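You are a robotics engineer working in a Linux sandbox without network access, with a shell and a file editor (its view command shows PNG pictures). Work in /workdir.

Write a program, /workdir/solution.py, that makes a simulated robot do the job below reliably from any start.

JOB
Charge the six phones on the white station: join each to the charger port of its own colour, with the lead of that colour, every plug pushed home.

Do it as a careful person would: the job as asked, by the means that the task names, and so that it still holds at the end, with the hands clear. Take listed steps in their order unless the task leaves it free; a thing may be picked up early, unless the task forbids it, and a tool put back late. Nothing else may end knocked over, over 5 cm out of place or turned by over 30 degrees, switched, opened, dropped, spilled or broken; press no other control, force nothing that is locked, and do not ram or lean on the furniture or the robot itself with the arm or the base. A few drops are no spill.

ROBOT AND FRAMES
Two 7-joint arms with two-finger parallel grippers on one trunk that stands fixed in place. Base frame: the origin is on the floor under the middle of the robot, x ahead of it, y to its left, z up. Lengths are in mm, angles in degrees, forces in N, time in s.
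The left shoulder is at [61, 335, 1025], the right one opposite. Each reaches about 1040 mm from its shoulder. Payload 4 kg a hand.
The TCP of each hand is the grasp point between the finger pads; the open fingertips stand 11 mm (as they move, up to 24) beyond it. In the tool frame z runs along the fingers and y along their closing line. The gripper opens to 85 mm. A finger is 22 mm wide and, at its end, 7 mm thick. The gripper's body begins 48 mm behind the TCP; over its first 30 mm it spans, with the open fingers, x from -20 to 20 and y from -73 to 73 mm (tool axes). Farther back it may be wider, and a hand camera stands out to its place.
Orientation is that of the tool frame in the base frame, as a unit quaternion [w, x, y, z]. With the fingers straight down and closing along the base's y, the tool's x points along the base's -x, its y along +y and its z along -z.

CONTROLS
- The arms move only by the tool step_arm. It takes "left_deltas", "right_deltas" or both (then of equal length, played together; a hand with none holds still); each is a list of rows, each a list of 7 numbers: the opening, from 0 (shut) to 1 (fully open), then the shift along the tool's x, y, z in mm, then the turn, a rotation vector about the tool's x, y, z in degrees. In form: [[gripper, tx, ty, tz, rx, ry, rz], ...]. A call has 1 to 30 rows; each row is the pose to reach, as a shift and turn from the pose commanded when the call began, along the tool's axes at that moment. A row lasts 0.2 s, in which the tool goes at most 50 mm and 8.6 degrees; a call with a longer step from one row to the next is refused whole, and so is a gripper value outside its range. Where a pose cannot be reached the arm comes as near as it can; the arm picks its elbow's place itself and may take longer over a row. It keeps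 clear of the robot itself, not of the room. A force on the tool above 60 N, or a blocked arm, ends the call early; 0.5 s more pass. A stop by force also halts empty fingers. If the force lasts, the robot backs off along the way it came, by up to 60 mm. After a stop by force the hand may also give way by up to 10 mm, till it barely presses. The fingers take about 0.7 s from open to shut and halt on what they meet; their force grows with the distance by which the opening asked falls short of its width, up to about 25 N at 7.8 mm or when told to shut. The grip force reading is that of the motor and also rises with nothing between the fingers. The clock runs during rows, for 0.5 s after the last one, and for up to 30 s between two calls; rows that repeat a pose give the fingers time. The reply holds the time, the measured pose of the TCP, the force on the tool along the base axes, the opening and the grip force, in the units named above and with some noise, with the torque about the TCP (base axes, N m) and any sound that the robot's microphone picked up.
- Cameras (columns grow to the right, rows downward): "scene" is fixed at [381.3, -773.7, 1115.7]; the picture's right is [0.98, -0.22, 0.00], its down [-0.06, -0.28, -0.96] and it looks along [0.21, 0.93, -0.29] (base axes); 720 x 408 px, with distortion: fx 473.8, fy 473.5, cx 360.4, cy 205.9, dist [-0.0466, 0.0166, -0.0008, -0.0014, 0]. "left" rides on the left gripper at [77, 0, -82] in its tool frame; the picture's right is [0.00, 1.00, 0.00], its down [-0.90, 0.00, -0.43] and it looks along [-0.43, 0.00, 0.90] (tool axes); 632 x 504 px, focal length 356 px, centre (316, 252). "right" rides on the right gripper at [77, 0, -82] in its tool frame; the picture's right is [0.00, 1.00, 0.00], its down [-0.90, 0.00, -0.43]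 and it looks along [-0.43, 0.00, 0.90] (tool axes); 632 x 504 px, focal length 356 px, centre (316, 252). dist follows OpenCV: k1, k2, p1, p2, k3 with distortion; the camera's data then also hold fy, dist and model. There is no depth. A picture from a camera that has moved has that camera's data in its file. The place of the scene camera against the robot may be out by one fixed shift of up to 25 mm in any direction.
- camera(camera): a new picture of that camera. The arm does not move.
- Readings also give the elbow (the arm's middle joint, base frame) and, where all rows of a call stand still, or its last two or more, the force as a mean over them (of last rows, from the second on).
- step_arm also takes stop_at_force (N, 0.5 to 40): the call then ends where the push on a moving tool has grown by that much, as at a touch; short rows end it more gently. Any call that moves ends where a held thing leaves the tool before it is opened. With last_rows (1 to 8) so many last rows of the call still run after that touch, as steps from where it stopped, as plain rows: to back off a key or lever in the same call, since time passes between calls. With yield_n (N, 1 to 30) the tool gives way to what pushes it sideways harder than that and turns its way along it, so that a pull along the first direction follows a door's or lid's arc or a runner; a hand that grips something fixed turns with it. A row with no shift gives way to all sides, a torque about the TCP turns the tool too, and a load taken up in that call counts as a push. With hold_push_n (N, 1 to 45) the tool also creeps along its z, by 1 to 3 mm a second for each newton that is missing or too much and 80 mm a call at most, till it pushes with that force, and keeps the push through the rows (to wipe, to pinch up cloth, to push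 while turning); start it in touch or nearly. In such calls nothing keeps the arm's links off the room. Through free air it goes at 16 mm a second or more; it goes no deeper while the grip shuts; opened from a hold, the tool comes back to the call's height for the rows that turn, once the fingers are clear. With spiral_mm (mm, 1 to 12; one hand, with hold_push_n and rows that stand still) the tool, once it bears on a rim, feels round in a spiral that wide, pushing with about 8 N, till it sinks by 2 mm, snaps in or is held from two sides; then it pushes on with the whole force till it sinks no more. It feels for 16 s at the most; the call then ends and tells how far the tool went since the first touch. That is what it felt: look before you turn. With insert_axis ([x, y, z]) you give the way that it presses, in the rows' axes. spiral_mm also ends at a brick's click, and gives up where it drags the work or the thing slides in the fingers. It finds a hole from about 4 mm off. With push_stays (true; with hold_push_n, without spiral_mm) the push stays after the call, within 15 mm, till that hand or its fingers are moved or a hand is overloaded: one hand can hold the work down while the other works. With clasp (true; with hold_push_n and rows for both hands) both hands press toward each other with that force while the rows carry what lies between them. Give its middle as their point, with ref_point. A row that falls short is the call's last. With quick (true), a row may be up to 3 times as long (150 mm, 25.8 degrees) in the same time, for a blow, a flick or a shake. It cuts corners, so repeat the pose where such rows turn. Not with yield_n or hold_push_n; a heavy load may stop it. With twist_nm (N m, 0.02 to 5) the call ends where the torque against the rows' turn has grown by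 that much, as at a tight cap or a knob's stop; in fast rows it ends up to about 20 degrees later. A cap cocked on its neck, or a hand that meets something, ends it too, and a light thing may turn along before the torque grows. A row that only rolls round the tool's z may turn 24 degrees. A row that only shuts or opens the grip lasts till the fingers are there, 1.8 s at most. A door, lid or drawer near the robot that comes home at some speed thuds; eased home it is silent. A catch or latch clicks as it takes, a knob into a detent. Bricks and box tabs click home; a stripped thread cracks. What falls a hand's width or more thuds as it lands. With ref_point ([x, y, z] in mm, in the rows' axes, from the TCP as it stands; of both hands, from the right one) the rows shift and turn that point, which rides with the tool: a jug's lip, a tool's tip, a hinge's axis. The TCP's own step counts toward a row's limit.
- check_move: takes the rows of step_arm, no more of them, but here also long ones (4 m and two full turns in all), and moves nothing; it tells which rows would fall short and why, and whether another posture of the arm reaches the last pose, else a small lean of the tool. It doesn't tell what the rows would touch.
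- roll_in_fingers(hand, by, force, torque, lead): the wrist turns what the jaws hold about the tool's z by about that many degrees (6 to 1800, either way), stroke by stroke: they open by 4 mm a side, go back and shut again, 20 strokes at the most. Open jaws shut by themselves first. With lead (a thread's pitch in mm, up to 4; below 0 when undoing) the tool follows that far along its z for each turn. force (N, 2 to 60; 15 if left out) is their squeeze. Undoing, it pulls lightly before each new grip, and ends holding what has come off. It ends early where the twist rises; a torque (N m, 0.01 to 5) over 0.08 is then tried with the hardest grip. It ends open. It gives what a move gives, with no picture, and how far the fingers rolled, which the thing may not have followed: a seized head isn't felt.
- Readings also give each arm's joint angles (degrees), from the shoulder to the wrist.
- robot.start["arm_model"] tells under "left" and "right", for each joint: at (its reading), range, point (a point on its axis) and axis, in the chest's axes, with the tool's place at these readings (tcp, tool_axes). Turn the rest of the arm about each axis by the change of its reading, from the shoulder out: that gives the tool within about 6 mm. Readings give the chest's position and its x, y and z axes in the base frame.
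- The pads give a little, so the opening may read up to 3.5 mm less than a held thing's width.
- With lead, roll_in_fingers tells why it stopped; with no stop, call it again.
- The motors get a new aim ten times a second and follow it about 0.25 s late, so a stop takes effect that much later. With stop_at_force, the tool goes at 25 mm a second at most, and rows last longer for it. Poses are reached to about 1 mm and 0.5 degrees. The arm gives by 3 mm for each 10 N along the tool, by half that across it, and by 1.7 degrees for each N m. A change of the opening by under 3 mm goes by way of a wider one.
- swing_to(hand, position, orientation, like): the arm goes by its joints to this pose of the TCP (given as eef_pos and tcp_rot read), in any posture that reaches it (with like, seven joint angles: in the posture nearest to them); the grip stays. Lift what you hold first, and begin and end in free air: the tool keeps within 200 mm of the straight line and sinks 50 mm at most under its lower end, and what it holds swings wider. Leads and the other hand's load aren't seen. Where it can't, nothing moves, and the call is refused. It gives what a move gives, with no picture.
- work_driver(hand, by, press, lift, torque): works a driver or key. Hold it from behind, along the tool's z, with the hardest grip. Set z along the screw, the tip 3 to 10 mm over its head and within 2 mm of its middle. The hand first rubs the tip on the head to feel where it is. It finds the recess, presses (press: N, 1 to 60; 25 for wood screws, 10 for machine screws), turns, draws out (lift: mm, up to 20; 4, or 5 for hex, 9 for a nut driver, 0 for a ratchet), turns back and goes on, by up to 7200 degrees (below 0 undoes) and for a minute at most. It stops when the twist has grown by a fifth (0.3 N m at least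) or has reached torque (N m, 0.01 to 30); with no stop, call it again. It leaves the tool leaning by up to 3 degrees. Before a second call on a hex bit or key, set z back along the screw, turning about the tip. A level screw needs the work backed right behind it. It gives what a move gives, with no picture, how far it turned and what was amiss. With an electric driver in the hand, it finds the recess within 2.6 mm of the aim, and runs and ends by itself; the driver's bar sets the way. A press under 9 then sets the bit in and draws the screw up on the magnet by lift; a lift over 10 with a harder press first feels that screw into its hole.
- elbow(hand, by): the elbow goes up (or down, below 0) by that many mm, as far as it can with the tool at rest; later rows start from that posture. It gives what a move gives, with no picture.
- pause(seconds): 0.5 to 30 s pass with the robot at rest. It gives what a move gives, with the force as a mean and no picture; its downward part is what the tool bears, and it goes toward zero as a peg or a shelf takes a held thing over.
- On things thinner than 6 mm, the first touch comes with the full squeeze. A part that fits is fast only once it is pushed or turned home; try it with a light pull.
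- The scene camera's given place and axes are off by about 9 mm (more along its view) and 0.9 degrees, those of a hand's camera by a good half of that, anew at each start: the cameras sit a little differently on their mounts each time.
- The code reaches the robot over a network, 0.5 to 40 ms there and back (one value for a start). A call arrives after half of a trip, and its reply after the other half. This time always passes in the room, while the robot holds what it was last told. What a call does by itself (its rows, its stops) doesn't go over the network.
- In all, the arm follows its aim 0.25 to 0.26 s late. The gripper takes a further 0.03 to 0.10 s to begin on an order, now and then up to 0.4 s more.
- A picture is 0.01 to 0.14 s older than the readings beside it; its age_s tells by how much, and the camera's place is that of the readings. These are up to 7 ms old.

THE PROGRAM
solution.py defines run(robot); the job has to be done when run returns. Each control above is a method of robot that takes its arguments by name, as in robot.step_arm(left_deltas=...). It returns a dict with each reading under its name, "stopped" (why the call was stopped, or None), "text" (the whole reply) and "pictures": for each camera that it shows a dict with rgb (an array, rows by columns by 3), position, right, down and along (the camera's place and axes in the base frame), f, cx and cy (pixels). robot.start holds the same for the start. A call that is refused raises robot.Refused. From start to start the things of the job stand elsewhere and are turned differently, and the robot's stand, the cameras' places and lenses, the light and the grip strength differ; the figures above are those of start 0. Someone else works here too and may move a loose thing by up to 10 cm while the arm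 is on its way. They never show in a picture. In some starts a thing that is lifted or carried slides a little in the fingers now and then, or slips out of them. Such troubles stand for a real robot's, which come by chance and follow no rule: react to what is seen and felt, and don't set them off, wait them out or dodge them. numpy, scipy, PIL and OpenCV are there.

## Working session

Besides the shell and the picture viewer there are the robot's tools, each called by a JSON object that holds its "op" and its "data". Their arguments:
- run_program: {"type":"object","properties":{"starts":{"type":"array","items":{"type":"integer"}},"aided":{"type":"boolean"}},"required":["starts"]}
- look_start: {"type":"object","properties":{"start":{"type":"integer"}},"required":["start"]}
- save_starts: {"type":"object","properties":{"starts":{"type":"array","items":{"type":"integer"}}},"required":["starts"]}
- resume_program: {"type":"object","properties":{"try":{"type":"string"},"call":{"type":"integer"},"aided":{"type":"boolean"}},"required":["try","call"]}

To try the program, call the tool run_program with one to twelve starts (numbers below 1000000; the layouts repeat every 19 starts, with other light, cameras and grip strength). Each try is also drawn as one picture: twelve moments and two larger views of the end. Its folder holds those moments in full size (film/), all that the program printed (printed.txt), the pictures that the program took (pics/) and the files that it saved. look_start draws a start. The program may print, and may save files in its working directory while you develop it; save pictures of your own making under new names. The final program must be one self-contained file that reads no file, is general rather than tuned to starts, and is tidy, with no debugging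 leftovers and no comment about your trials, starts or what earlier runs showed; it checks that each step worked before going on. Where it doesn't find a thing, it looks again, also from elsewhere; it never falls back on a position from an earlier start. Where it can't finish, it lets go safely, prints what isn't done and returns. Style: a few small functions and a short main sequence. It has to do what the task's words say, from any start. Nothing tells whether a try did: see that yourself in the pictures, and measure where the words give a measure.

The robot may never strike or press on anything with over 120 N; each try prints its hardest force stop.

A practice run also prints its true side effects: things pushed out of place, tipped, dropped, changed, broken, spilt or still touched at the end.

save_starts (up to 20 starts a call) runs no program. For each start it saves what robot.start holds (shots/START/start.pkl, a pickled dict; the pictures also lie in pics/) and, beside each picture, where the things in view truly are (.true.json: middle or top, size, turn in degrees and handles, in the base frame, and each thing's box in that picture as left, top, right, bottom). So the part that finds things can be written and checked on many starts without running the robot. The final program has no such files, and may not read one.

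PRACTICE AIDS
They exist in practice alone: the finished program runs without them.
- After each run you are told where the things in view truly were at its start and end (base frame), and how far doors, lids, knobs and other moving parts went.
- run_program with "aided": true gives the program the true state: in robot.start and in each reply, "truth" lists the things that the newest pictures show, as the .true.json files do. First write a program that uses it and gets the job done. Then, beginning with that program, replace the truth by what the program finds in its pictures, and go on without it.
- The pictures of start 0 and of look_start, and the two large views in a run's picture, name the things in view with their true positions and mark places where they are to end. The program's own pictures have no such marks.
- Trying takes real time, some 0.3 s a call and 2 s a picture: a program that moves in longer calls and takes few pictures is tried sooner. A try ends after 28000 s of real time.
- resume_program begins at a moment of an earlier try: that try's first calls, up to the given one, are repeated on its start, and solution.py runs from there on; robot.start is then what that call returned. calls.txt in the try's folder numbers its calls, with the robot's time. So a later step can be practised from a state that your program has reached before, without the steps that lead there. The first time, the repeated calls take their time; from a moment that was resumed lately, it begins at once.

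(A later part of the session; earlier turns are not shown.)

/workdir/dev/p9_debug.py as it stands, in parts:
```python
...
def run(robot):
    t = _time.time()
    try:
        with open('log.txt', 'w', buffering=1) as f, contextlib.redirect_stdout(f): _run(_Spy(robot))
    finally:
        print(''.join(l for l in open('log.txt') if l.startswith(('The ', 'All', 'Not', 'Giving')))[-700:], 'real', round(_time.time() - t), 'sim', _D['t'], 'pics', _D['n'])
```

{"op": "run_program", "data": {"starts": [1,2,3,4,5,6,7,9,10,12,13,14], "aided": true}}

```text
start 1: the program ran to its end; ended at 1145 s after 788 calls; force stops 0; side effects: none; picture: runs/013_start1/film.png
truly, at the start (base frame, mm): red lead middle [645.0, -50.0, 770.0]; large red plug middle [625.0, 44.0, 772.0], turned 0.0 degrees; small red plug middle [665.0, 41.0, 771.0], turned 0.0 degrees; yellow lead middle [573.0, -263.0, 770.0]; large yellow plug middle [553.0, -169.0, 772.0], turned 0.0 degrees; small yellow plug middle [593.0, -172.0, 771.0], turned 0.0 degrees; blue lead middle [645.0, 163.0, 770.0]; large blue plug middle [625.0, 257.0, 772.0], turned 0.0 degrees; small blue plug middle [665.0, 254.0, 771.0], turned 0.0 degrees; pink lead middle [573.0, 163.0, 770.0]; large pink plug middle [553.0, 257.0, 772.0], turned 0.0 degrees; small pink plug middle [593.0, 254.0, 771.0], turned 0.0 degrees; purple lead middle [645.0, -263.0, 770.0]; large purple plug middle [625.0, -169.0, 772.0], turned 0.0 degrees; small purple plug middle [665.0, -172.0, 771.0], turned 0.0 degrees; orange lead middle [573.0, -50.0, 770.0]
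truly, at the end (base frame, mm): red lead middle [631.0, 140.0, 786.0]; large red plug middle [687.0, 72.0, 788.0], turned -92.0 degrees; small red plug middle [711.0, 189.0, 823.0], turned -88.0 degrees; yellow lead middle [637.0, 101.0, 783.0]; large yellow plug middle [687.0, 139.0, 787.0], turned -89.0 degrees; small yellow plug middle [720.0, 103.0, 808.0], turned -43.0 degrees; blue lead middle [623.0, -34.0, 792.0]; large blue plug middle [687.0, -64.0, 788.0], turned -90.0 degrees; small blue plug middle [711.0, 13.0, 823.0], turned -89.0 degrees; pink lead middle [624.0, -50.0, 796.0]; large pink plug middle [687.0, 4.0, 788.0], turned -89.0 degrees; small pink plug middle [711.0, -74.0, 824.0], turned -90.0 degrees; purple lead middle [614.0, -180.0, 791.0]; large purple plug middle [687.0, -200.0, 788.0], turned -89.0 degrees; small purple plug middle [711.0, -163.0, 823.0], turned -90.0 degrees; orange lead middle [628.0, -195.0, 798.0]
ugged in from how it lay.
The large blue plug: it can't be plugged in from how it lay.
The small pink plug: the fingers missed it.
The small pink plug: the fingers missed it.
The small yellow plug: it is nowhere to be seen.
The small yellow plug: it is nowhere to be seen.
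The small yellow plug: it is nowhere to be seen.
The small yellow plug: it is nowhere to be seen.
The small yellow plug: it is nowhere to be seen.
The small yellow plug: it is nowhere to be seen.
The small yellow plug: it is nowhere to be seen.
The small yellow plug: it is nowhere to be seen.
The small yellow plug: it is nowhere to be seen.
The small yellow plug: it is nowhere to be seen.
Not plugged in: small yellow plug.
 real 2792 sim 1144.9 pics 174

start 2: the program ran to its end; ended at 681 s after 389 calls; force stops 0; side effects: none; picture: runs/013_start2/film.png
truly, at the start (base frame, mm): red lead middle [585.0, -113.0, 770.0]; large red plug middle [564.0, -19.0, 772.0], turned 0.0 degrees; small red plug middle [604.0, -22.0, 771.0], turned 0.0 degrees; yellow lead middle [514.0, -327.0, 770.0]; large yellow plug middle [494.0, -233.0, 772.0], turned 0.0 degrees; small yellow plug middle [534.0, -236.0, 771.0], turned 0.0 degrees; blue lead middle [583.0, 99.0, 770.0]; large blue plug middle [563.0, 194.0, 772.0], turned 0.0 degrees; small blue plug middle [603.0, 191.0, 771.0], turned 0.0 degrees; pink lead middle [511.0, 99.0, 770.0]; large pink plug middle [491.0, 193.0, 772.0], turned 0.0 degrees; small pink plug middle [531.0, 190.0, 771.0], turned 0.0 degrees; purple lead middle [586.0, -326.0, 770.0]; large purple plug middle [566.0, -232.0, 772.0], turned 0.0 degrees; small purple plug middle [606.0, -235.0, 771.0], turned 0.0 degrees; orange lead middle [513.0, -114.0, 770.0]
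truly, at the end (base frame, mm): red lead middle [566.0, 82.0, 788.0]; large red plug middle [627.0, 10.0, 788.0], turned -91.0 degrees; small red plug middle [650.0, 128.0, 823.0], turned -89.0 degrees; yellow lead middle [574.0, 40.0, 790.0]; large yellow plug middle [626.0, 77.0, 788.0], turned -90.0 degrees; small yellow plug middle [650.0, 40.0, 823.0], turned -92.0 degrees; blue lead middle [561.0, -94.0, 790.0]; large blue plug middle [627.0, -127.0, 788.0], turned -90.0 degrees; small blue plug middle [651.0, -50.0, 823.0], turned -88.0 degrees; pink lead middle [561.0, -100.0, 805.0]; large pink plug middle [627.0, -59.0, 788.0], turned -90.0 degrees; small pink plug middle [652.0, -137.0, 824.0], turned -90.0 degrees; purple lead middle [554.0, -243.0, 791.0]; large purple plug middle [628.0, -263.0, 788.0], turned -89.0 degrees; small purple plug middle [652.0, -225.0, 823.0], turned -89.0 degrees; orange lead middle [568.0, -258.0, 798.0]
The small pink plug: the hand was stopped on its way.
All twelve plugs are pushed home.
 real 1979 sim 680.8 pics 79

start 3: the program ran to its end; ended at 687 s after 388 calls; force stops 0; side effects: none; picture: runs/013_start3/film.png
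truly, at the start (base frame, mm): red lead middle [636.0, -110.0, 770.0]; large red plug middle [615.0, -16.0, 772.0], turned 1.0 degrees; small red plug middle [655.0, -19.0, 771.0], turned 1.0 degrees; yellow lead middle [566.0, -324.0, 770.0]; large yellow plug middle [545.0, -230.0, 772.0], turned 1.0 degrees; small yellow plug middle [585.0, -233.0, 771.0], turned 1.0 degrees; blue lead middle [634.0, 103.0, 770.0]; large blue plug middle [613.0, 197.0, 772.0], turned 1.0 degrees; small blue plug middle [653.0, 194.0, 771.0], turned 1.0 degrees; pink lead middle [562.0, 102.0, 770.0]; large pink plug middle [541.0, 196.0, 772.0], turned 1.0 degrees; small pink plug middle [581.0, 193.0, 771.0], turned 1.0 degrees; purple lead middle [638.0, -323.0, 770.0]; large purple plug middle [617.0, -229.0, 772.0], turned 1.0 degrees; small purple plug middle [657.0, -232.0, 771.0], turned 1.0 degrees; orange lead middle [564.0, -111.0, 770.0]
truly, at the end (base frame, mm): red lead middle [628.0, 85.0, 790.0]; large red plug middle [677.0, 13.0, 788.0], turned -91.0 degrees; small red plug middle [700.0, 130.0, 824.0], turned -88.0 degrees; yellow lead middle [625.0, 45.0, 789.0]; large yellow plug middle [676.0, 81.0, 788.0], turned -90.0 degrees; small yellow plug middle [701.0, 44.0, 823.0], turned -92.0 degrees; blue lead middle [611.0, -90.0, 790.0]; large blue plug middle [679.0, -124.0, 788.0], turned -90.0 degrees; small blue plug middle [702.0, -46.0, 823.0], turned -89.0 degrees; pink lead middle [611.0, -96.0, 804.0]; large pink plug middle [678.0, -56.0, 788.0], turned -89.0 degrees; small pink plug middle [703.0, -133.0, 824.0], turned -90.0 degrees; purple lead middle [606.0, -240.0, 791.0]; large purple plug middle [680.0, -260.0, 788.0], turned -89.0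 degrees; small purple plug middle [703.0, -222.0, 823.0], turned -89.0 degrees; orange lead middle [620.0, -255.0, 798.0]
All twelve plugs are pushed home.
 real 1948 sim 687.5 pics 79

start 4: the program ran to its end; ended at 731 s after 391 calls; force stops 0; side effects: none; picture: runs/013_start4/film.png
truly, at the start (base frame, mm): red lead middle [629.0, -15.0, 770.0]; large red plug middle [610.0, 79.0, 772.0], turned 0.0 degrees; small red plug middle [650.0, 76.0, 771.0], turned 0.0 degrees; yellow lead middle [558.0, -228.0, 770.0]; large yellow plug middle [537.0, -134.0, 772.0], turned 0.0 degrees; small yellow plug middle [577.0, -137.0, 771.0], turned 0.0 degrees; blue lead middle [630.0, 198.0, 770.0]; large blue plug middle [610.0, 292.0, 772.0], turned 0.0 degrees; small blue plug middle [650.0, 289.0, 771.0], turned 0.0 degrees; pink lead middle [558.0, 198.0, 770.0]; large pink plug middle [538.0, 292.0, 772.0], turned 0.0 degrees; small pink plug middle [578.0, 289.0, 771.0], turned 0.0 degrees; purple lead middle [630.0, -228.0, 770.0]; large purple plug middle [609.0, -134.0, 772.0], turned 0.0 degrees; small purple plug middle [649.0, -137.0, 771.0], turned 0.0 degrees; orange lead middle [558.0, -15.0, 770.0]
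truly, at the end (base frame, mm): red lead middle [612.0, 178.0, 788.0]; large red plug middle [672.0, 107.0, 788.0], turned -90.0 degrees; small red plug middle [696.0, 224.0, 823.0], turned -88.0 degrees; yellow lead middle [617.0, 153.0, 790.0]; large yellow plug middle [672.0, 175.0, 788.0], turned -91.0 degrees; small yellow plug middle [696.0, 138.0, 823.0], turned -91.0 degrees; blue lead middle [606.0, 9.0, 790.0]; small blue plug middle [696.0, 49.0, 823.0], turned -89.0 degrees; pink lead middle [637.0, 16.0, 809.0]; large pink plug middle [672.0, 38.0, 788.0], turned -89.0 degrees; small pink plug middle [696.0, -39.0, 824.0], turned -90.0 degrees; purple lead middle [598.0, -147.0, 790.0]; large purple plug middle [672.0, -165.0, 788.0], turned -89.0 degrees; small purple plug middle [696.0, -127.0, 823.0], turned -90.0 degrees; orange lead middle [612.0, -161.0, 797.0]; large orange plug middle [672.0, -98.0, 788.0], turned -88.0 degrees
All twelve plugs are pushed home.
 real 2114 sim 730.8 pics 79

start 5: the program ran to its end; ended at 337 s after 295 calls; force stops 0; side effects: none; picture: runs/013_start5/film.png
truly, at the start (base frame, mm): red lead middle [645.0, 0.0, 770.0]; large red plug middle [625.0, 94.0, 772.0], turned 0.0 degrees; small red plug middle [665.0, 91.0, 771.0], turned 0.0 degrees; yellow lead middle [573.0, -213.0, 770.0]; large yellow plug middle [553.0, -119.0, 772.0], turned 0.0 degrees; small yellow plug middle [593.0, -122.0, 771.0], turned 0.0 degrees; blue lead middle [645.0, 213.0, 770.0]; large blue plug middle [625.0, 307.0, 772.0], turned 0.0 degrees; small blue plug middle [665.0, 304.0, 771.0], turned 0.0 degrees; pink lead middle [573.0, 213.0, 770.0]; large pink plug middle [553.0, 307.0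, 772.0], turned 0.0 degrees; small pink plug middle [593.0, 304.0, 771.0], turned 0.0 degrees; purple lead middle [645.0, -213.0, 770.0]; large purple plug middle [625.0, -119.0, 772.0], turned 0.0 degrees; small purple plug middle [665.0, -122.0, 771.0], turned 0.0 degrees; orange lead middle [573.0, 0.0, 770.0]
truly, at the end (base frame, mm): red lead middle [645.0, 0.0, 770.0]; large red plug middle [625.0, 94.0, 772.0], turned 0.0 degrees; small red plug middle [665.0, 91.0, 771.0], turned 0.0 degrees; yellow lead middle [573.0, -213.0, 770.0]; large yellow plug middle [553.0, -119.0, 772.0], turned 0.0 degrees; small yellow plug middle [593.0, -122.0, 771.0], turned 0.0 degrees; blue lead middle [645.0, 213.0, 770.0]; large blue plug middle [625.0, 307.0, 772.0], turned 0.0 degrees; small blue plug middle [665.0, 304.0, 771.0], turned 0.0 degrees; pink lead middle [573.0, 213.0, 770.0]; large pink plug middle [553.0, 307.0, 772.0], turned 0.0 degrees; small pink plug middle [593.0, 304.0, 771.0], turned 0.0 degrees; purple lead middle [645.0, -213.0, 770.0]; large purple plug middle [625.0, -119.0, 772.0], turned 0.0 degrees; small purple plug middle [665.0, -122.0, 771.0], turned 0.0 degrees; orange lead middle [573.0, 0.0, 770.0]
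yellow plug: it is nowhere to be seen.
The small yellow plug: it is nowhere to be seen.
The small yellow plug: it is nowhere to be seen.
The small yellow plug: it is nowhere to be seen.
The small yellow plug: it is nowhere to be seen.
The small blue plug: it is nowhere to be seen.
The small blue plug: it is nowhere to be seen.
The small blue plug: it is nowhere to be seen.
The small blue plug: it is nowhere to be seen.
The small blue plug: it is nowhere to be seen.
Not plugged in: large red plug, small red plug, large orange plug, small orange plug, large yellow plug, small yellow plug, large blue plug, small blue plug, large purple plug, small purple plug, large pink plug, small pink plug.
 real 540 sim 336.6 pics 16

start 6: the program crashed; ended at 497 s after 295 calls; force stops 0; side effects: none; picture: runs/013_start6/film.png
truly, at the start (base frame, mm): red lead middle [535.0, -172.0, 770.0]; large red plug middle [515.0, -78.0, 772.0], turned 0.0 degrees; small red plug middle [555.0, -82.0, 771.0], turned 0.0 degrees; yellow lead middle [463.0, -385.0, 770.0]; large yellow plug middle [443.0, -291.0, 772.0], turned 0.0 degrees; small yellow plug middle [483.0, -295.0, 771.0], turned 0.0 degrees; blue lead middle [535.0, 40.0, 770.0]; large blue plug middle [515.0, 135.0, 772.0], turned 0.0 degrees; small blue plug middle [555.0, 131.0, 771.0], turned 0.0 degrees; pink lead middle [463.0, 40.0, 770.0]; large pink plug middle [443.0, 135.0, 772.0], turned 0.0 degrees; small pink plug middle [483.0, 131.0, 771.0], turned 0.0 degrees; purple lead middle [535.0, -385.0, 770.0]; large purple plug middle [515.0, -291.0, 772.0], turned 0.0 degrees; small purple plug middle [555.0, -295.0, 771.0], turned 0.0 degrees; orange lead middle [463.0, -172.0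, 770.0]
truly, at the end (base frame, mm): red lead middle [517.0, 21.0, 788.0]; large red plug middle [577.0, -50.0, 788.0], turned -91.0 degrees; small red plug middle [601.0, 67.0, 823.0], turned -89.0 degrees; yellow lead middle [525.0, -18.0, 789.0]; large yellow plug middle [577.0, 18.0, 788.0], turned -90.0 degrees; small yellow plug middle [601.0, -20.0, 823.0], turned -91.0 degrees; blue lead middle [535.0, 40.0, 770.0]; large blue plug middle [515.0, 135.0, 772.0], turned 0.0 degrees; small blue plug middle [555.0, 131.0, 771.0], turned 0.0 degrees; pink lead middle [463.0, 40.0, 770.0]; large pink plug middle [443.0, 135.0, 772.0], turned 0.0 degrees; small pink plug middle [483.0, 131.0, 771.0], turned 0.0 degrees; purple lead middle [509.0, -281.0, 791.0]; large purple plug middle [577.0, -322.0, 788.0], turned -91.0 degrees; small purple plug middle [601.0, -284.0, 823.0], turned -90.0 degrees; orange lead middle [483.0, -245.0, 777.0]
The small orange plug: it can't be plugged in from how it lay.
The small orange plug: it can't be plugged in from how it lay.
The small orange plug: it can't be plugged in from how it lay.
 real 1330 sim 496.8 pics 60
Traceback (most recent call last):
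  File "solution.py", line 1036, in run
    with open('log.txt', 'w', buffering=1) as f, contextlib.redirect_stdout(f): _run(_Spy(robot))
                                                                                ~~~~^^^^^^^^^^^^^
  File "solution.py", line 977, in run
    job.work()
    ~~~~~~~~^^
  File "solution.py", line 947, in work
    self.plug_in(key)
    ~~~~~~~~~~~~^^^^^
  File "solution.py", line 1028, in g
    try: return f(self, *a, **k)
                ~^^^^^^^^^^^^^^^
  File "solution.py", line 910, in plug_in
    self.fetch(key)
    ~~~~~~~~~~^^^^^
  File "solution.py", line 841, in fetch
    self.hover(self.plan(key, level, self.routes(key, level, views[0]))[0])
               ~~~~~~~~~^^^^^^^^^^^^^^^^^^^^^^^^^^^^^^^^^^^^^^^^^^^^^^^
  File "solution.py", line 794, in plan
    for route in routes:
                 ^^^^^^
  File "solution.py", line 765, in routes
    yield direct[:1] + self.lay_out(key, plug, view) + direct[1:]
                       ~~~~~~~~~~~~^^^^^^^^^^^^^^^^^
  File "solution.py", line 750, in lay_out
    room = clearance(view, key[0], spots + np.multiply.outer([-20, 0, 35], onward)[:, None]).min(0)
           ~~~~~~~~~^^^^^^^^^^^^^^^^^^^^^^^^^^^^^^^^^^^^^^^^^^^^^^^^^^^^^^^^^^^^^^^^^^^^^^^^
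  File "solution.py", line 433, in clearance
    things = view.on_plane(np.argwhere(others)[::3, ::-1], spots.reshape(-1, 3)[0] + 4 * UP)
                                                           ~~~~~~~~~~~~~~~~~~~~^^^
IndexError: index 0 is out of bounds for axis 0 with size 0

start 7: the program ran to its end; ended at 1079 s after 704 calls; force stops 0; side effects: none; picture: runs/013_start7/film.png
truly, at the start (base frame, mm): red lead middle [539.0, -118.0, 770.0]; large red plug middle [518.0, -24.0, 772.0], turned 1.0 degrees; small red plug middle [558.0, -27.0, 771.0], turned 1.0 degrees; yellow lead middle [470.0, -332.0, 770.0]; large yellow plug middle [449.0, -238.0, 772.0], turned 1.0 degrees; small yellow plug middle [489.0, -241.0, 771.0], turned 1.0 degrees; blue lead middle [537.0, 95.0, 770.0]; large blue plug middle [516.0, 189.0, 772.0], turned 1.0 degrees; small blue plug middle [556.0, 186.0, 771.0], turned 1.0 degrees; pink lead middle [465.0, 94.0, 770.0]; large pink plug middle [444.0, 188.0, 772.0], turned 1.0 degrees; small pink plug middle [484.0, 185.0, 771.0], turned 1.0 degrees; purple lead middle [542.0, -331.0, 770.0]; large purple plug middle [521.0, -237.0, 772.0], turned 1.0 degrees; small purple plug middle [561.0, -240.0, 771.0], turned 1.0 degrees; orange lead middle [468.0, -119.0, 770.0]
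truly, at the end (base frame, mm): red lead middle [534.0, 72.0, 787.0]; large red plug middle [580.0, 4.0, 788.0], turned -89.0 degrees; small red plug middle [603.0, 123.0, 822.0], turned -89.0 degrees; yellow lead middle [528.0, 35.0, 788.0]; large yellow plug middle [580.0, 72.0, 788.0], turned -89.0 degrees; small yellow plug middle [604.0, 35.0, 823.0], turned -91.0 degrees; blue lead middle [514.0, -96.0, 786.0]; large blue plug middle [582.0, -132.0, 788.0], turned -90.0 degrees; small blue plug middle [605.0, -54.0, 824.0], turned -88.0 degrees; pink lead middle [496.0, 9.0, 783.0]; large pink plug middle [581.0, -63.0, 788.0], turned -91.0 degrees; small pink plug middle [501.0, 132.0, 775.0], turned 2.0 degrees; purple lead middle [510.0, -248.0, 790.0]; large purple plug middle [583.0, -268.0, 788.0], turned -89.0 degrees; small purple plug middle [607.0, -230.0, 823.0], turned -89.0 degrees; orange lead middle [524.0, -263.0, 798.0]
n't be plugged in from how it lay.
The large blue plug: it can't be plugged in from how it lay.
The large blue plug: it can't be plugged in from how it lay.
The small pink plug: the hand was stopped on its way.
The small pink plug: it can't be plugged in from how it lay.
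The small pink plug: it can't be plugged in from how it lay.
The small pink plug: it is nowhere to be seen.
The small pink plug: it is nowhere to be seen.
The small pink plug: the fingers missed it.
The small pink plug: it can't be plugged in from how it lay.
The small pink plug: the fingers missed it.
The small pink plug: it is nowhere to be seen.
The small pink plug: the fingers missed it.
Not plugged in: small pink plug.
 real 2796 sim 1078.7 pics 144

start 9: the program ran to its end; ended at 1204 s after 708 calls; force stops 0; side effects: none; picture: runs/013_start9/film.png
truly, at the start (base frame, mm): red lead middle [630.0, 24.0, 770.0]; large red plug middle [611.0, 118.0, 772.0], turned 0.0 degrees; small red plug middle [651.0, 115.0, 771.0], turned 0.0 degrees; yellow lead middle [558.0, -189.0, 770.0]; large yellow plug middle [538.0, -95.0, 772.0], turned 0.0 degrees; small yellow plug middle [578.0, -98.0, 771.0], turned 0.0 degrees; blue lead middle [631.0, 237.0, 770.0]; large blue plug middle [611.0, 331.0, 772.0], turned 0.0 degrees; small blue plug middle [651.0, 328.0, 771.0], turned 0.0 degrees; pink lead middle [559.0, 237.0, 770.0]; large pink plug middle [539.0, 331.0, 772.0], turned 0.0 degrees; small pink plug middle [579.0, 328.0, 771.0], turned 0.0 degrees; purple lead middle [630.0, -189.0, 770.0]; large purple plug middle [610.0, -95.0, 772.0], turned 0.0 degrees; small purple plug middle [650.0, -98.0, 771.0], turned 0.0 degrees; orange lead middle [559.0, 24.0, 770.0]
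truly, at the end (base frame, mm): red lead middle [654.0, 196.0, 816.0]; large red plug middle [673.0, 146.0, 789.0], turned -91.0 degrees; small red plug middle [697.0, 264.0, 823.0], turned -92.0 degrees; yellow lead middle [652.0, 200.0, 795.0]; large yellow plug middle [673.0, 215.0, 787.0], turned -93.0 degrees; small yellow plug middle [698.0, 175.0, 823.0], turned 90.0 degrees; blue lead middle [607.0, 45.0, 790.0]; large blue plug middle [673.0, 10.0, 788.0], turned -92.0 degrees; small blue plug middle [697.0, 87.0, 823.0], turned -88.0 degrees; pink lead middle [611.0, 28.0, 809.0]; large pink plug middle [673.0, 78.0, 788.0], turned -89.0 degrees; small pink plug middle [697.0, 0.0, 823.0], turned -90.0 degrees; purple lead middle [599.0, -105.0, 791.0]; large purple plug middle [673.0, -126.0, 788.0], turned -90.0 degrees; small purple plug middle [697.0, -88.0, 823.0], turned -90.0 degrees; orange lead middle [612.0, -120.0, 797.0]
The small yellow plug: it has slid in the fingers.
The small yellow plug: it didn't snap home.
The small yellow plug: it is no longer where it was.
The small yellow plug: the fingers missed it.
The small yellow plug: it didn't snap home.
The small orange plug: the hand was stopped on its way.
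The small pink plug: it has slid in the fingers.
The small pink plug: it can't be plugged in from how it lay.
The small pink plug: it can't be plugged in from how it lay.
The small pink plug: it can't be plugged in from how it lay.
The small pink plug: it can't be plugged in from how it lay.
The small yellow plug: it can't be plugged in from how it lay.
All twelve plugs are pushed home.
 real 3177 sim 1203.8 pics 141

start 10: the program ran to its end; ended at 690 s after 389 calls; force stops 0; side effects: none; picture: runs/013_start10/film.png
truly, at the start (base frame, mm): red lead middle [595.0, 0.0, 770.0]; large red plug middle [575.0, 94.0, 772.0], turned 0.0 degrees; small red plug middle [615.0, 91.0, 771.0], turned 0.0 degrees; yellow lead middle [523.0, -213.0, 770.0]; large yellow plug middle [503.0, -119.0, 772.0], turned 0.0 degrees; small yellow plug middle [543.0, -122.0, 771.0], turned 0.0 degrees; blue lead middle [595.0, 213.0, 770.0]; large blue plug middle [575.0, 307.0, 772.0], turned 0.0 degrees; small blue plug middle [615.0, 304.0, 771.0], turned 0.0 degrees; pink lead middle [523.0, 213.0, 770.0]; large pink plug middle [503.0, 307.0, 772.0], turned 0.0 degrees; small pink plug middle [543.0, 304.0, 771.0], turned 0.0 degrees; purple lead middle [595.0, -213.0, 770.0]; large purple plug middle [575.0, -119.0, 772.0], turned 0.0 degrees; small purple plug middle [615.0, -122.0, 771.0], turned 0.0 degrees; orange lead middle [523.0, 0.0, 770.0]
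truly, at the end (base frame, mm): red lead middle [578.0, 194.0, 788.0]; large red plug middle [637.0, 122.0, 788.0], turned -91.0 degrees; small red plug middle [661.0, 239.0, 823.0], turned -89.0 degrees; yellow lead middle [585.0, 157.0, 789.0]; large yellow plug middle [637.0, 190.0, 788.0], turned -91.0 degrees; small yellow plug middle [661.0, 153.0, 823.0], turned -91.0 degrees; blue lead middle [571.0, 19.0, 791.0]; large blue plug middle [637.0, -14.0, 788.0], turned -90.0 degrees; small blue plug middle [661.0, 63.0, 823.0], turned -89.0 degrees; pink lead middle [571.0, 14.0, 798.0]; large pink plug middle [638.0, 54.0, 788.0], turned -90.0 degrees; small pink plug middle [662.0, -25.0, 824.0], turned -90.0 degrees; purple lead middle [564.0, -127.0, 790.0]; large purple plug middle [637.0, -150.0, 788.0], turned -90.0 degrees; small purple plug middle [661.0, -112.0, 823.0], turned -89.0 degrees; orange lead middle [578.0, -143.0, 797.0]
All twelve plugs are pushed home.
 real 1956 sim 689.8 pics 79

start 12: the program ran to its end; ended at 695 s after 387 calls; force stops 0; side effects: none; picture: runs/013_start12/film.png
truly, at the start (base frame, mm): red lead middle [595.0, -50.0, 770.0]; large red plug middle [575.0, 44.0, 772.0], turned 0.0 degrees; small red plug middle [615.0, 41.0, 771.0], turned 0.0 degrees; yellow lead middle [523.0, -263.0, 770.0]; large yellow plug middle [503.0, -169.0, 772.0], turned 0.0 degrees; small yellow plug middle [543.0, -172.0, 771.0], turned 0.0 degrees; blue lead middle [595.0, 163.0, 770.0]; large blue plug middle [575.0, 257.0, 772.0], turned 0.0 degrees; small blue plug middle [615.0, 254.0, 771.0], turned 0.0 degrees; pink lead middle [523.0, 163.0, 770.0]; large pink plug middle [503.0, 257.0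, 772.0], turned 0.0 degrees; small pink plug middle [543.0, 254.0, 771.0], turned 0.0 degrees; purple lead middle [595.0, -263.0, 770.0]; large purple plug middle [575.0, -169.0, 772.0], turned 0.0 degrees; small purple plug middle [615.0, -172.0, 771.0], turned 0.0 degrees; orange lead middle [523.0, -50.0, 770.0]
truly, at the end (base frame, mm): red lead middle [589.0, 145.0, 790.0]; large red plug middle [637.0, 72.0, 788.0], turned -91.0 degrees; small red plug middle [662.0, 189.0, 824.0], turned -89.0 degrees; yellow lead middle [587.0, 102.0, 789.0]; large yellow plug middle [637.0, 140.0, 788.0], turned -91.0 degrees; small yellow plug middle [661.0, 103.0, 823.0], turned -92.0 degrees; blue lead middle [570.0, -30.0, 791.0]; large blue plug middle [637.0, -64.0, 789.0], turned -90.0 degrees; small blue plug middle [661.0, 14.0, 823.0], turned -89.0 degrees; pink lead middle [569.0, -34.0, 798.0]; large pink plug middle [637.0, 4.0, 788.0], turned -90.0 degrees; small pink plug middle [661.0, -75.0, 824.0], turned -90.0 degrees; purple lead middle [564.0, -179.0, 791.0]; large purple plug middle [637.0, -200.0, 788.0], turned -89.0 degrees; small purple plug middle [661.0, -162.0, 823.0], turned -90.0 degrees; orange lead middle [578.0, -194.0, 798.0]
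All twelve plugs are pushed home.
 real 1950 sim 695.3 pics 79

start 13: the program ran to its end; ended at 1707 s after 1157 calls; force stops 1, the hardest at 60 N; side effects: none; picture: runs/013_start13/film.png
truly, at the start (base frame, mm): red lead middle [595.0, -100.0, 770.0]; large red plug middle [575.0, -6.0, 772.0], turned 0.0 degrees; small red plug middle [615.0, -9.0, 771.0], turned 0.0 degrees; yellow lead middle [523.0, -313.0, 770.0]; large yellow plug middle [503.0, -219.0, 772.0], turned 0.0 degrees; small yellow plug middle [543.0, -222.0, 771.0], turned 0.0 degrees; blue lead middle [595.0, 113.0, 770.0]; large blue plug middle [575.0, 207.0, 772.0], turned 0.0 degrees; small blue plug middle [615.0, 204.0, 771.0], turned 0.0 degrees; pink lead middle [523.0, 113.0, 770.0]; large pink plug middle [503.0, 207.0, 772.0], turned 0.0 degrees; small pink plug middle [543.0, 204.0, 771.0], turned 0.0 degrees; purple lead middle [595.0, -313.0, 770.0]; large purple plug middle [575.0, -219.0, 772.0], turned 0.0 degrees; small purple plug middle [615.0, -222.0, 771.0], turned 0.0 degrees; orange lead middle [523.0, -100.0, 770.0]
truly, at the end (base frame, mm): red lead middle [576.0, 89.0, 805.0]; large red plug middle [638.0, 23.0, 788.0], turned -93.0 degrees; small red plug middle [662.0, 138.0, 823.0], turned -89.0 degrees; yellow lead middle [616.0, 113.0, 803.0]; large yellow plug middle [638.0, 90.0, 788.0], turned -91.0 degrees; small yellow plug middle [659.0, 54.0, 808.0], turned -133.0 degrees; blue lead middle [588.0, -1.0, 788.0]; large blue plug middle [603.0, -94.0, 777.0], turned -47.0 degrees; small blue plug middle [662.0, -37.0, 823.0], turned -90.0 degrees; pink lead middle [586.0, -104.0, 787.0]; large pink plug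 middle [638.0, -46.0, 788.0], turned -89.0 degrees; small pink plug middle [662.0, -124.0, 823.0], turned -91.0 degrees; purple lead middle [565.0, -229.0, 787.0]; large purple plug middle [638.0, -250.0, 788.0], turned -90.0 degrees; small purple plug middle [662.0, -212.0, 823.0], turned -90.0 degrees; orange lead middle [579.0, -246.0, 796.0]
 can't be plugged in from how it lay.
The large blue plug: it can't be plugged in from how it lay.
The large blue plug: it can't be plugged in from how it lay.
The small yellow plug: the fingers missed it.
The small yellow plug: the fingers missed it.
The small yellow plug: the fingers missed it.
The small yellow plug: the fingers missed it.
The small yellow plug: the fingers missed it.
The small yellow plug: the fingers missed it.
The small yellow plug: it is nowhere to be seen.
The small yellow plug: it is nowhere to be seen.
The small yellow plug: it is nowhere to be seen.
The small yellow plug: it is nowhere to be seen.
Not plugged in: small red plug, small yellow plug, large blue plug.
 real 4101 sim 1707.0 pics 251

start 14: the program ran to its end; ended at 1109 s after 692 calls; force stops 0; side effects: none; picture: runs/013_start14/film.png
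truly, at the start (base frame, mm): red lead middle [595.0, 0.0, 770.0]; large red plug middle [575.0, 94.0, 772.0], turned 0.0 degrees; small red plug middle [615.0, 91.0, 771.0], turned 0.0 degrees; yellow lead middle [523.0, -213.0, 770.0]; large yellow plug middle [503.0, -119.0, 772.0], turned 0.0 degrees; small yellow plug middle [543.0, -122.0, 771.0], turned 0.0 degrees; blue lead middle [595.0, 213.0, 770.0]; large blue plug middle [575.0, 307.0, 772.0], turned 0.0 degrees; small blue plug middle [615.0, 304.0, 771.0], turned 0.0 degrees; pink lead middle [523.0, 213.0, 770.0]; large pink plug middle [503.0, 307.0, 772.0], turned 0.0 degrees; small pink plug middle [543.0, 304.0, 771.0], turned 0.0 degrees; purple lead middle [595.0, -213.0, 770.0]; large purple plug middle [575.0, -119.0, 772.0], turned 0.0 degrees; small purple plug middle [615.0, -122.0, 771.0], turned 0.0 degrees; orange lead middle [523.0, 0.0, 770.0]
truly, at the end (base frame, mm): red lead middle [581.0, 183.0, 794.0]; large red plug middle [638.0, 122.0, 788.0], turned -91.0 degrees; small red plug middle [662.0, 241.0, 824.0], turned -91.0 degrees; yellow lead middle [590.0, 150.0, 788.0]; large yellow plug middle [638.0, 190.0, 788.0], turned -89.0 degrees; small yellow plug middle [662.0, 152.0, 823.0], turned -92.0 degrees; blue lead middle [570.0, 40.0, 793.0]; large blue plug middle [638.0, -14.0, 788.0], turned 90.0 degrees; small blue plug middle [662.0, 64.0, 824.0], turned -88.0 degrees; pink lead middle [589.0, 27.0, 807.0]; large pink plug middle [638.0, 54.0, 787.0], turned -90.0 degrees; small pink plug middle [662.0, -24.0, 824.0], turned -91.0 degrees; purple lead middle [564.0, -130.0, 790.0]; large purple plug middle [637.0, -150.0, 788.0], turned -89.0 degrees; small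 purple plug middle [661.0, -112.0, 823.0], turned -89.0 degrees; orange lead middle [578.0, -144.0, 797.0]
The large pink plug: it has slid in the fingers.
The large blue plug: it can't be plugged in from how it lay.
The large blue plug: it can't be plugged in from how it lay.
The small pink plug: it can't be plugged in from how it lay.
The small pink plug: it is nowhere to be seen.
The small pink plug: it can't be plugged in from how it lay.
The small pink plug: it can't be plugged in from how it lay.
The small pink plug: it can't be plugged in from how it lay.
The small red plug: it didn't snap home.
All twelve plugs are pushed home.
 real 3085 sim 1109.2 pics 133
```

```bash
cd /workdir; cat > dev/log.sh <<'E'
#!/bin/sh
# log.sh RUN START
sed -e "s/'stopped in row 3 ([a-z]* hand): it sank and bears again, or is held from two sides'/SANK/; s/'the [a-z]* tool went since the first touch: /went /; s/the force on the tool changed by as much as was asked.*got/FORCE/; s/ step_arm//; s/np.float64//; s/[][(),']//g; s/  */ /g; s/\.0 / /g; s/ large/L/; s/ small/S/; s/stopped in row/row/; s/ hand:/:/; s/measure/m/; s/ t=[0-9.]*//" /workdir/runs/$(printf %03d $1)_start$2/log.txt | grep -v "recover\|pushed True" | cut -c1-150
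E
cat > dev/brief.py <<'E'
import sys,subprocess,re
# brief.py RUN START : clean attempts in one line, others in full
t=subprocess.run(['sh','/workdir/dev/log.sh',*sys.argv[1:3]],capture_output=True,text=True).stdout
blocks=re.split(r'\n(?=\d+ v=\d+ plug_in)',t); last=None
for b in blocks:
    ins=[l for l in b.split('\n') if l.startswith(' inspect')]
    if len(ins)>4:
        b='\n'.join(l for l in b.split('\n') if not l.startswith(' inspect')); tail='\nINSPECT'+''.join(l[8:] for l in ins)
    else: tail=''
    if 'plug_in' in b and '\nThe' not in b:
        g=re.findall(r'grip (\w)\w* (.*?) short',b); h=re.findall(r'hold (.*)',b); w=re.findall(r'went (\S+ \S+ \S+)',b)
        print(b.split('\n')[0].replace('plug_in ',''),'OK',*(g[0] if g else ''),'| hold',*h,'| went',*w,tail)
    else:
        sig=re.sub(r'^\d+ v=\d+','',b)
        print(b+tail if sig!=last else '  same'+tail); last=sig
E
python3 dev/brief.py 13 1; python3 dev/brief.py 13 5 | head -5; grep -n check_move runs/013_start5/all.log | sed -n '14,24p' | cut -c1-250; sed -n '50,56p' runs/013_start5/all.log | cut -c1-200
```

```text
4 v=0 survey
survey 16 12 0.1139650450624572 699.34 -30.35 767.65
61 v=18 redS OK l 20.5 0 True -4 0. -7. -3. | hold 0.1 -4 0.8 | went 7.1 0.3 1.3 
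84 v=22 redL OK l 24 0 True -3 -1. -7. 5. | hold -1.3 5 -0.3 | went 8.4 -0.3 1.6 
107 v=26 yellowS OK r 20.5 0 True -2 -1. -25. 3. | hold -1.3 2 -1.5 | went 7 1 1.3 
133 v=30 yellowL OK l 24 0 True -4 -0. -15. 1. | hold -0.6 1 -0.5 | went 7.6 -0.3 1.3 
157 v=34 purpleL OK r 24 0 True -6 0. -7. -0. | hold -1.1 1 0.0 | went 7.9 0.5 1.3 
181 v=38 purpleS OK r 20.5 0 True -3 1. -7. -7. | hold -1.3 -7 -0.2 | went 6.3 -0.4 0.9 
204 v=42 orangeL OK r 21 0 True 8 0. -7. -0. | hold -1.5 -4 -1.1 | went 8.2 0.2 1.1 
227 v=46 orangeS OK r 20.5 0 True -5 -0. -7. 3. | hold -1.4 3 -1.5 | went 6.7 0.2 1.4 
250 v=50 pinkL OK l 24 0 True -6 -0. -7. 1. | hold 0.2 0 -0.2 | went 8.3 1 1.7 
294 v=54 blueS OK l 20.5 0 True -5 0. -7. -2. | hold -0.6 -2 0.7 | went 7.5 0 -0.6 
337 v=58 plug_in blueL
 m 59 60 61 blueL 0.87 614.3 259.2 776.1 78.1 3.5 -89.2 614 260 776 166 2
 grip right 24 10 False 19 -35. -0. 89. short -0.1 7.9
TheL blue plug: it cant be plugged in from how it lay.
 # 354 573.6 right hand out of reach approached as far as the arm can: row 4 row 4: joint 4 at its end 1 is at the shoulder; short by 9 mm and 6 degre
 set down at 635.06 229.83 767.65 10.9689940935812
360 v=62 plug_in blueL
 m 63 64 65 blueL 0.87 634.8 228. 779. 56.3 15.8 -89.3 635 228 779 146 16
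 grip right 24 -5 False 17 -35. -0. 89. short 2.6 8.1
TheL blue plug: it cant be plugged in from how it lay.
 # 378 621.9 right hand out of reach approached as far as the arm can: row 3 row 3: joint 4 at its end 1 is at the shoulder; short by 12 mm and 6 degr
 set down at 639.99 204.81 767.65 12.583870356794222
 # 383 force right -3.2 2.1 3.7 640.7 183 801.1
 # 384 631.1 heard: pop
384 v=66 blueL OK l 24 0 True -4 -0. -15. 1. | hold 0.5 1 1.1 | went 7.5 -0.2 1.1 
408 v=70 plug_in pinkS
 m 71 72 73 pinkS 0.88 587.7 177.9 775.4 85.2 0.7 43. 588 177 775 86 0
 # 422 force left 0.6 -0.6 8.1 596.5 170.8 804.1
 grip left 20.5 0 True 13 3. -7. -22. short 0.2 0.0
TheS pink plug: the fingers missed it.
424 v=73 plug_in pinkS
 m 74 75 76 pinkS 0.85 586.3 178.1 775.4 87.2 -3.3 40.3 586 177 775 87 -1
 grip left 20.5 -5 True 21 5. -14. -21. short 2.5 0.0
TheS pink plug: the fingers missed it.
440 v=76 pinkS OK l 20.5 0 True 8 0. -15. -2. | hold -0.5 -2 0.9 | went 7.4 -1 1.1 
INSPECT orangeS -1.8 purpleL -1.4 purpleS -1.7 orangeL -0.4 pinkS -1.3 blueL -1.6 pinkL -0.2 blueS -1.8 redL -0.3 yellowS None yellowL 0.4 redS -0.9
501 v=92 plug_in yellowS
 m 96 97 yellowS 0 None 720 103 808 47 0
TheS yellow plug: it is nowhere to be seen.
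525 v=99 plug_in yellowS
 m 103 104 yellowS 0 None 720 103 808 47 0
TheS yellow plug: it is nowhere to be seen.
550 v=106 plug_in yellowS
 m 110 111 yellowS 0 None 720 103 808 47 0
TheS yellow plug: it is nowhere to be seen.
575 v=113 plug_in yellowS
 m 117 118 yellowS 0 None 720 103 808 47 0
TheS yellow plug: it is nowhere to be seen.
600 v=120 plug_in yellowS
 m 124 125 yellowS 0 None 720 103 808 47 0
TheS yellow plug: it is nowhere to be seen.
625 v=127 plug_in yellowS
 m 131 132 yellowS 0 None 720 103 808 47 0
TheS yellow plug: it is nowhere to be seen.
650 v=134 plug_in yellowS
 m 138 139 yellowS 0 None 720 103 808 47 0
TheS yellow plug: it is nowhere to be seen.
675 v=141 plug_in yellowS
 m 145 146 yellowS 0 None 720 103 808 47 0
TheS yellow plug: it is nowhere to be seen.
700 v=148 plug_in yellowS
 m 152 153 yellowS 0 None 720 103 808 47 0
TheS yellow plug: it is nowhere to be seen.
725 v=155 plug_in yellowS
 m 159 160 yellowS 0 None 720 103 808 47 0
TheS yellow plug: it is nowhere to be seen.
Not plugged in:S yellow plug.

INSPECT orangeS -1.8 purpleL -1.1 purpleS -1.7 orangeL -0.4 pinkS -1.2 blueL -1.5 pinkL -0.6 blueS -1.5 redL -0.6 yellowL 0.5 redS -0.7
4 v=0 survey
survey 16 12 0.10023464638041446 3078.87 -2357.36 2432.17
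54 v=16 plug_in purpleL
TheL purple plug: it is nowhere to be seen.
 # 56 89.1 right hand out of reach approached as far as the arm can: row 11 row 11: joint 4 at its end 1 is at the shoulder; short by 8 mm and 0 degre
46:46 77.6 check_move r None None None None []
49:49 79.4 check_move r None None None None []
52:52 81.3 check_move r None None None None []
50 81.3 step_arm r [712.5, 50.6, 901.6] 23.6 [0.5, 0.6, -0.9] [30.5, 64.5, -36.6, 39.5, -118.0, -76.5, -60.9] []
51 81.3 camera r None None None None []
52 81.3 check_move r None None None None []
53 83.6 step_arm r [714.1, 57.8, 901.0] 23.6 [-0.1, 0.1, -0.1] [32.7, 66.4, -34.7, 34.0, -119.8, -78.8, -79.6] []
54 83.6 camera r None None None None []
55 86.3 step_arm r [714.1, 57.8, 901.0] 23.6 [1.0, -0.6, 0.0] [32.7, 66.4, -34.7, 34.0, -119.8, -78.8, -79.6] []
56 89.1 step_arm r [699.6, 61.5, 1039.5] 23.6 [1.2, 0.5, 0.3] [41.9, 67.3, -34.5, 1.1, -119.0, -98.5, -59.3] ['right hand out of reach, approached as far as the arm can: row 11 (row 11: joint 4 at itsTraceback (most recent call last):
  File "/workdir/dev/brief.py", line 15, in <module>
    print(b+tail if sig!=last else '  same'+tail); last=sig
    ~~~~~^^^^^^^^^^^^^^^^^^^^^^^^^^^^^^^^^^^^^^^^
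BrokenPipeError: [Errno 32] Broken pipe
```

```bash
cd /workdir && python3 dev/brief.py 13 6 | tail -22; python3 dev/brief.py 13 7 | grep -v " OK "; python3 dev/brief.py 13 2 | tail -8
```

```text
83 v=22 redL OK r 24 0 True -6 0. -7. -1. | hold -0.5 -1 0.0 | went 7.7 0.1 1 
106 v=26 yellowS OK r 20.5 0 True -4 -0. -7. 3. | hold 1.6 3 1.7 | went 7.3 0.3 2 
131 v=30 yellowL OK r 24 0 True -6 -0. -7. 0. | hold -0.3 2 0.3 | went 7.8 0.7 1.3 
154 v=34 purpleL OK r 24 0 True -5 -0. -7. 0. | hold 0.2 1 1.6 | went 8.1 0.2 1.5 
177 v=38 purpleS OK r 20.5 0 True -5 -0. -7. 2. | hold -0.6 2 0.7 | went 7.3 0.2 1.4 
200 v=42 orangeL OK r 24 0 True -3 -0. -7. 0. | hold 1.5 3 1.3 | went 8.6 0.9 1.5 
223 v=46 plug_in orangeS
 m 47 48 49 orangeS 0.89 481.4 -96. 772.1 89.7 0.6 -0.7 
 grip right 20.5 0 True -6 -0. -7. 1. short -0.3 12.6
TheS orange plug: it cant be plugged in from how it lay.
 set down at 475.04 -112.34 767.99 -859.6674573506706
245 v=50 plug_in orangeS
 m 51 52 53 orangeS 0.89 475.4 -112.4 772.4 91.2 -1.2 3.3 
 grip right 20.5 0 True -4 0. -7. -3. short -0 12.4
TheS orange plug: it cant be plugged in from how it lay.
 set down at 469.99 -127.32 767.99 -858.7969665611118
267 v=54 plug_in orangeS
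 m 55 56 57 orangeS 0.92 470.7 -128.1 772.1 92.3 0.7 -2.7 
 grip right 20.5 0 True -5 -0. -7. 3. short -0.1 12.4
TheS orange plug: it cant be plugged in from how it lay.
 set down at 464.94 -142.31 767.99 -857.953082694462
289 v=58 orangeS OK | hold | went 
4 v=0 survey
survey 16 12 0.1011623722967272 593.75 -97.9 768.06
333 v=58 plug_in blueL
 m 59 60 61 blueL 0.87 504.6 186.7 776. 93.6 0.3 88.2 504 187 776 85 0
 # 346 556.6 "row 5 left: FORCE"
 grip left 24 0 False 11 -10. 0. -88. short 4.3 8.3
TheL blue plug: it cant be plugged in from how it lay.
 set down at 531.15 166.5 768.06 10.318771420468988
358 v=62 plug_in blueL
 m 63 64 65 blueL 0.85 535.1 169. 778.2 116.8 9.7 89.8 535 169 778 -153 9
 grip left 24 -5 False 11 7. -0. -90. short 0.7 7.9
TheL blue plug: it cant be plugged in from how it lay.
 set down at 536.3 151.55 768.06 11.911973307836305
380 v=66 plug_in blueL
 m 67 68 69 blueL 0.88 535. 153.1 781.5 102.8 23.3 54.4 535 153 781 -105 22
 grip left 24 -13 False 18 7. -1. -84. short -0.2 8.1
TheL blue plug: it cant be plugged in from how it lay.
 set down at 526.4 141.45 768.06 12.509081468790152
425 v=74 plug_in pinkS
 # 427 705.1 left hand out of reach approached as far as the arm can: row 2 row 2: joint 4 at its end 1 is at the shoulder; short by 18 mm and 0 degre
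TheS pink plug: the hand was stopped on its way.
 # 429 707.1 left hand out of reach approached as far as the arm can: row 2 row 2: joint 4 at its end 1 is at the shoulder; short by 11 mm and 0 degre
429 v=74 plug_in pinkS
 m 75 76 77 pinkS 0.89 492.4 164.1 775.6 88.4 1.6 -76.9 492 163 775 -92 0
 grip right 20.5 0 False 9 -7. -0. 90. short 0.1 7.2
TheS pink plug: it cant be plugged in from how it lay.
 set down at 501.35 146.21 768.06 11.020011182403108
452 v=78 plug_in pinkS
 m 79 80 81 pinkS 0.85 505.7 147. 777.1 87.7 3. 53. 506 146 776 85 2
 grip right 20.5 -5 False 21 15. -2. -83. short -0.3 6.7
TheS pink plug: it cant be plugged in from how it lay.
 set down at 496.5 131.16 768.06 12.008554846518402
474 v=82 plug_in pinkS
 m 83 84 pinkS 0 None 500 131 776 91 3
 m 85 86 pinkS 0 None 500 131 776 91 3
 m 85 87 pinkS 0 None 500 131 776 91 3
 m 88 89 pinkS 0 None 500 131 776 91 3
 m 90 91 pinkS 0 None 500 131 776 91 3
TheS pink plug: it is nowhere to be seen.
511 v=93 plug_in pinkS
 m 94 95 pinkS 0 None 500 131 776 91 3
 m 96 97 pinkS 0 None 500 131 776 91 3
 m 96 98 pinkS 0 None 500 131 776 91 3
 m 99 100 pinkS 0 None 500 131 776 91 3
 m 101 102 pinkS 0 None 500 131 776 91 3
TheS pink plug: it is nowhere to be seen.
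548 v=104 plug_in pinkS
 m 105 106 pinkS 0 None 500 131 776 91 3
 m 107 108 109 pinkS 0.9 499.4 132.1 776.4 94.3 3.6 56.6 500 131 776 91 3
 # 568 904.2 row 3 right: the held thing left the tool
 grip right 20.5 -13 False 24 15. -1. -87. short 0.6 0.0
TheS pink plug: the fingers missed it.
570 v=109 plug_in pinkS
 m 110 111 112 pinkS 0.87 501.5 133.2 776.4 90.4 0.9 45.2 502 132 775 89 2
 grip right 20.5 10 False 31 14. -6. -68. short 0.3 7.5
TheS pink plug: it cant be plugged in from how it lay.
 set down at 496.5 131.16 768.06 12.117610155488988
592 v=113 plug_in pinkS
 m 114 115 116 pinkS 0.87 500.3 132.5 776.7 93.9 2. 44.1 501 131 776 91 3
 # 606 force right 0.7 -1.3 6.3 511.1 125.1 804.3
 grip right 20.5 0 True 22 6. -14. -23. short -0 0.0
TheS pink plug: the fingers missed it.
608 v=116 plug_in pinkS
 m 117 118 pinkS 0 None 499 132 775 92 1
 m 119 120 pinkS 0 None 499 132 775 92 1
 m 119 121 pinkS 0 None 499 132 775 92 1
 m 122 123 pinkS 0 None 499 132 775 92 1
 m 124 125 pinkS 0 None 499 132 775 92 1
TheS pink plug: it is nowhere to be seen.
645 v=127 plug_in pinkS
 m 128 129 pinkS 0 None 499 132 775 92 1
 m 130 131 132 pinkS 0.87 498.8 133.1 777.2 93.3 0.8 50.2 499 132 775 92 1
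 grip right 20.5 -24 False 34 15. -3. -81. short -0.2 0.0
TheS pink plug: the fingers missed it.
Not plugged in:S pink plug.

INSPECT orangeS -1.8 purpleL -1.3 purpleS -1.1 orangeL -0.6 blueL -1.0 pinkL -0.9 blueS -1.4 redL -0.9 yellowS -1.6 yellowL -0.4 redS -0.5
272 v=54 blueS OK l 20.5 0 True -4 1. -7. -5. | hold -2.3 -5 -0.8 | went 6.7 -1.8 1.1 
297 v=58 blueL OK l 24 0 True -7 0. -7. -0. | hold -1.9 0 -1.9 | went 8.5 0.3 1.8 
320 v=62 plug_in pinkS
 # 322 586.8 left hand out of reach approached as far as the arm can: row 1 row 1: joint 4 at its end 1 is at the shoulder; short by 9 mm and 0 degree
TheS pink plug: the hand was stopped on its way.
 # 324 588.8 left hand out of reach approached as far as the arm can: row 2 row 2: joint 4 at its end 1 is at the shoulder; short by 8 mm and 0 degree
324 v=62 pinkS OK l 20.5 0 True -2 1. -15. -5. | hold -1.9 -6 -0.4 | went 
INSPECT orangeS -1.9 purpleL -1.0 purpleS -1.3 orangeL -0.3 pinkS -1.5 blueL -1.3 pinkL -0.6 blueS -1.6 redL -1.1 yellowS -1.8 yellowL -0.7 redS -1.6
```

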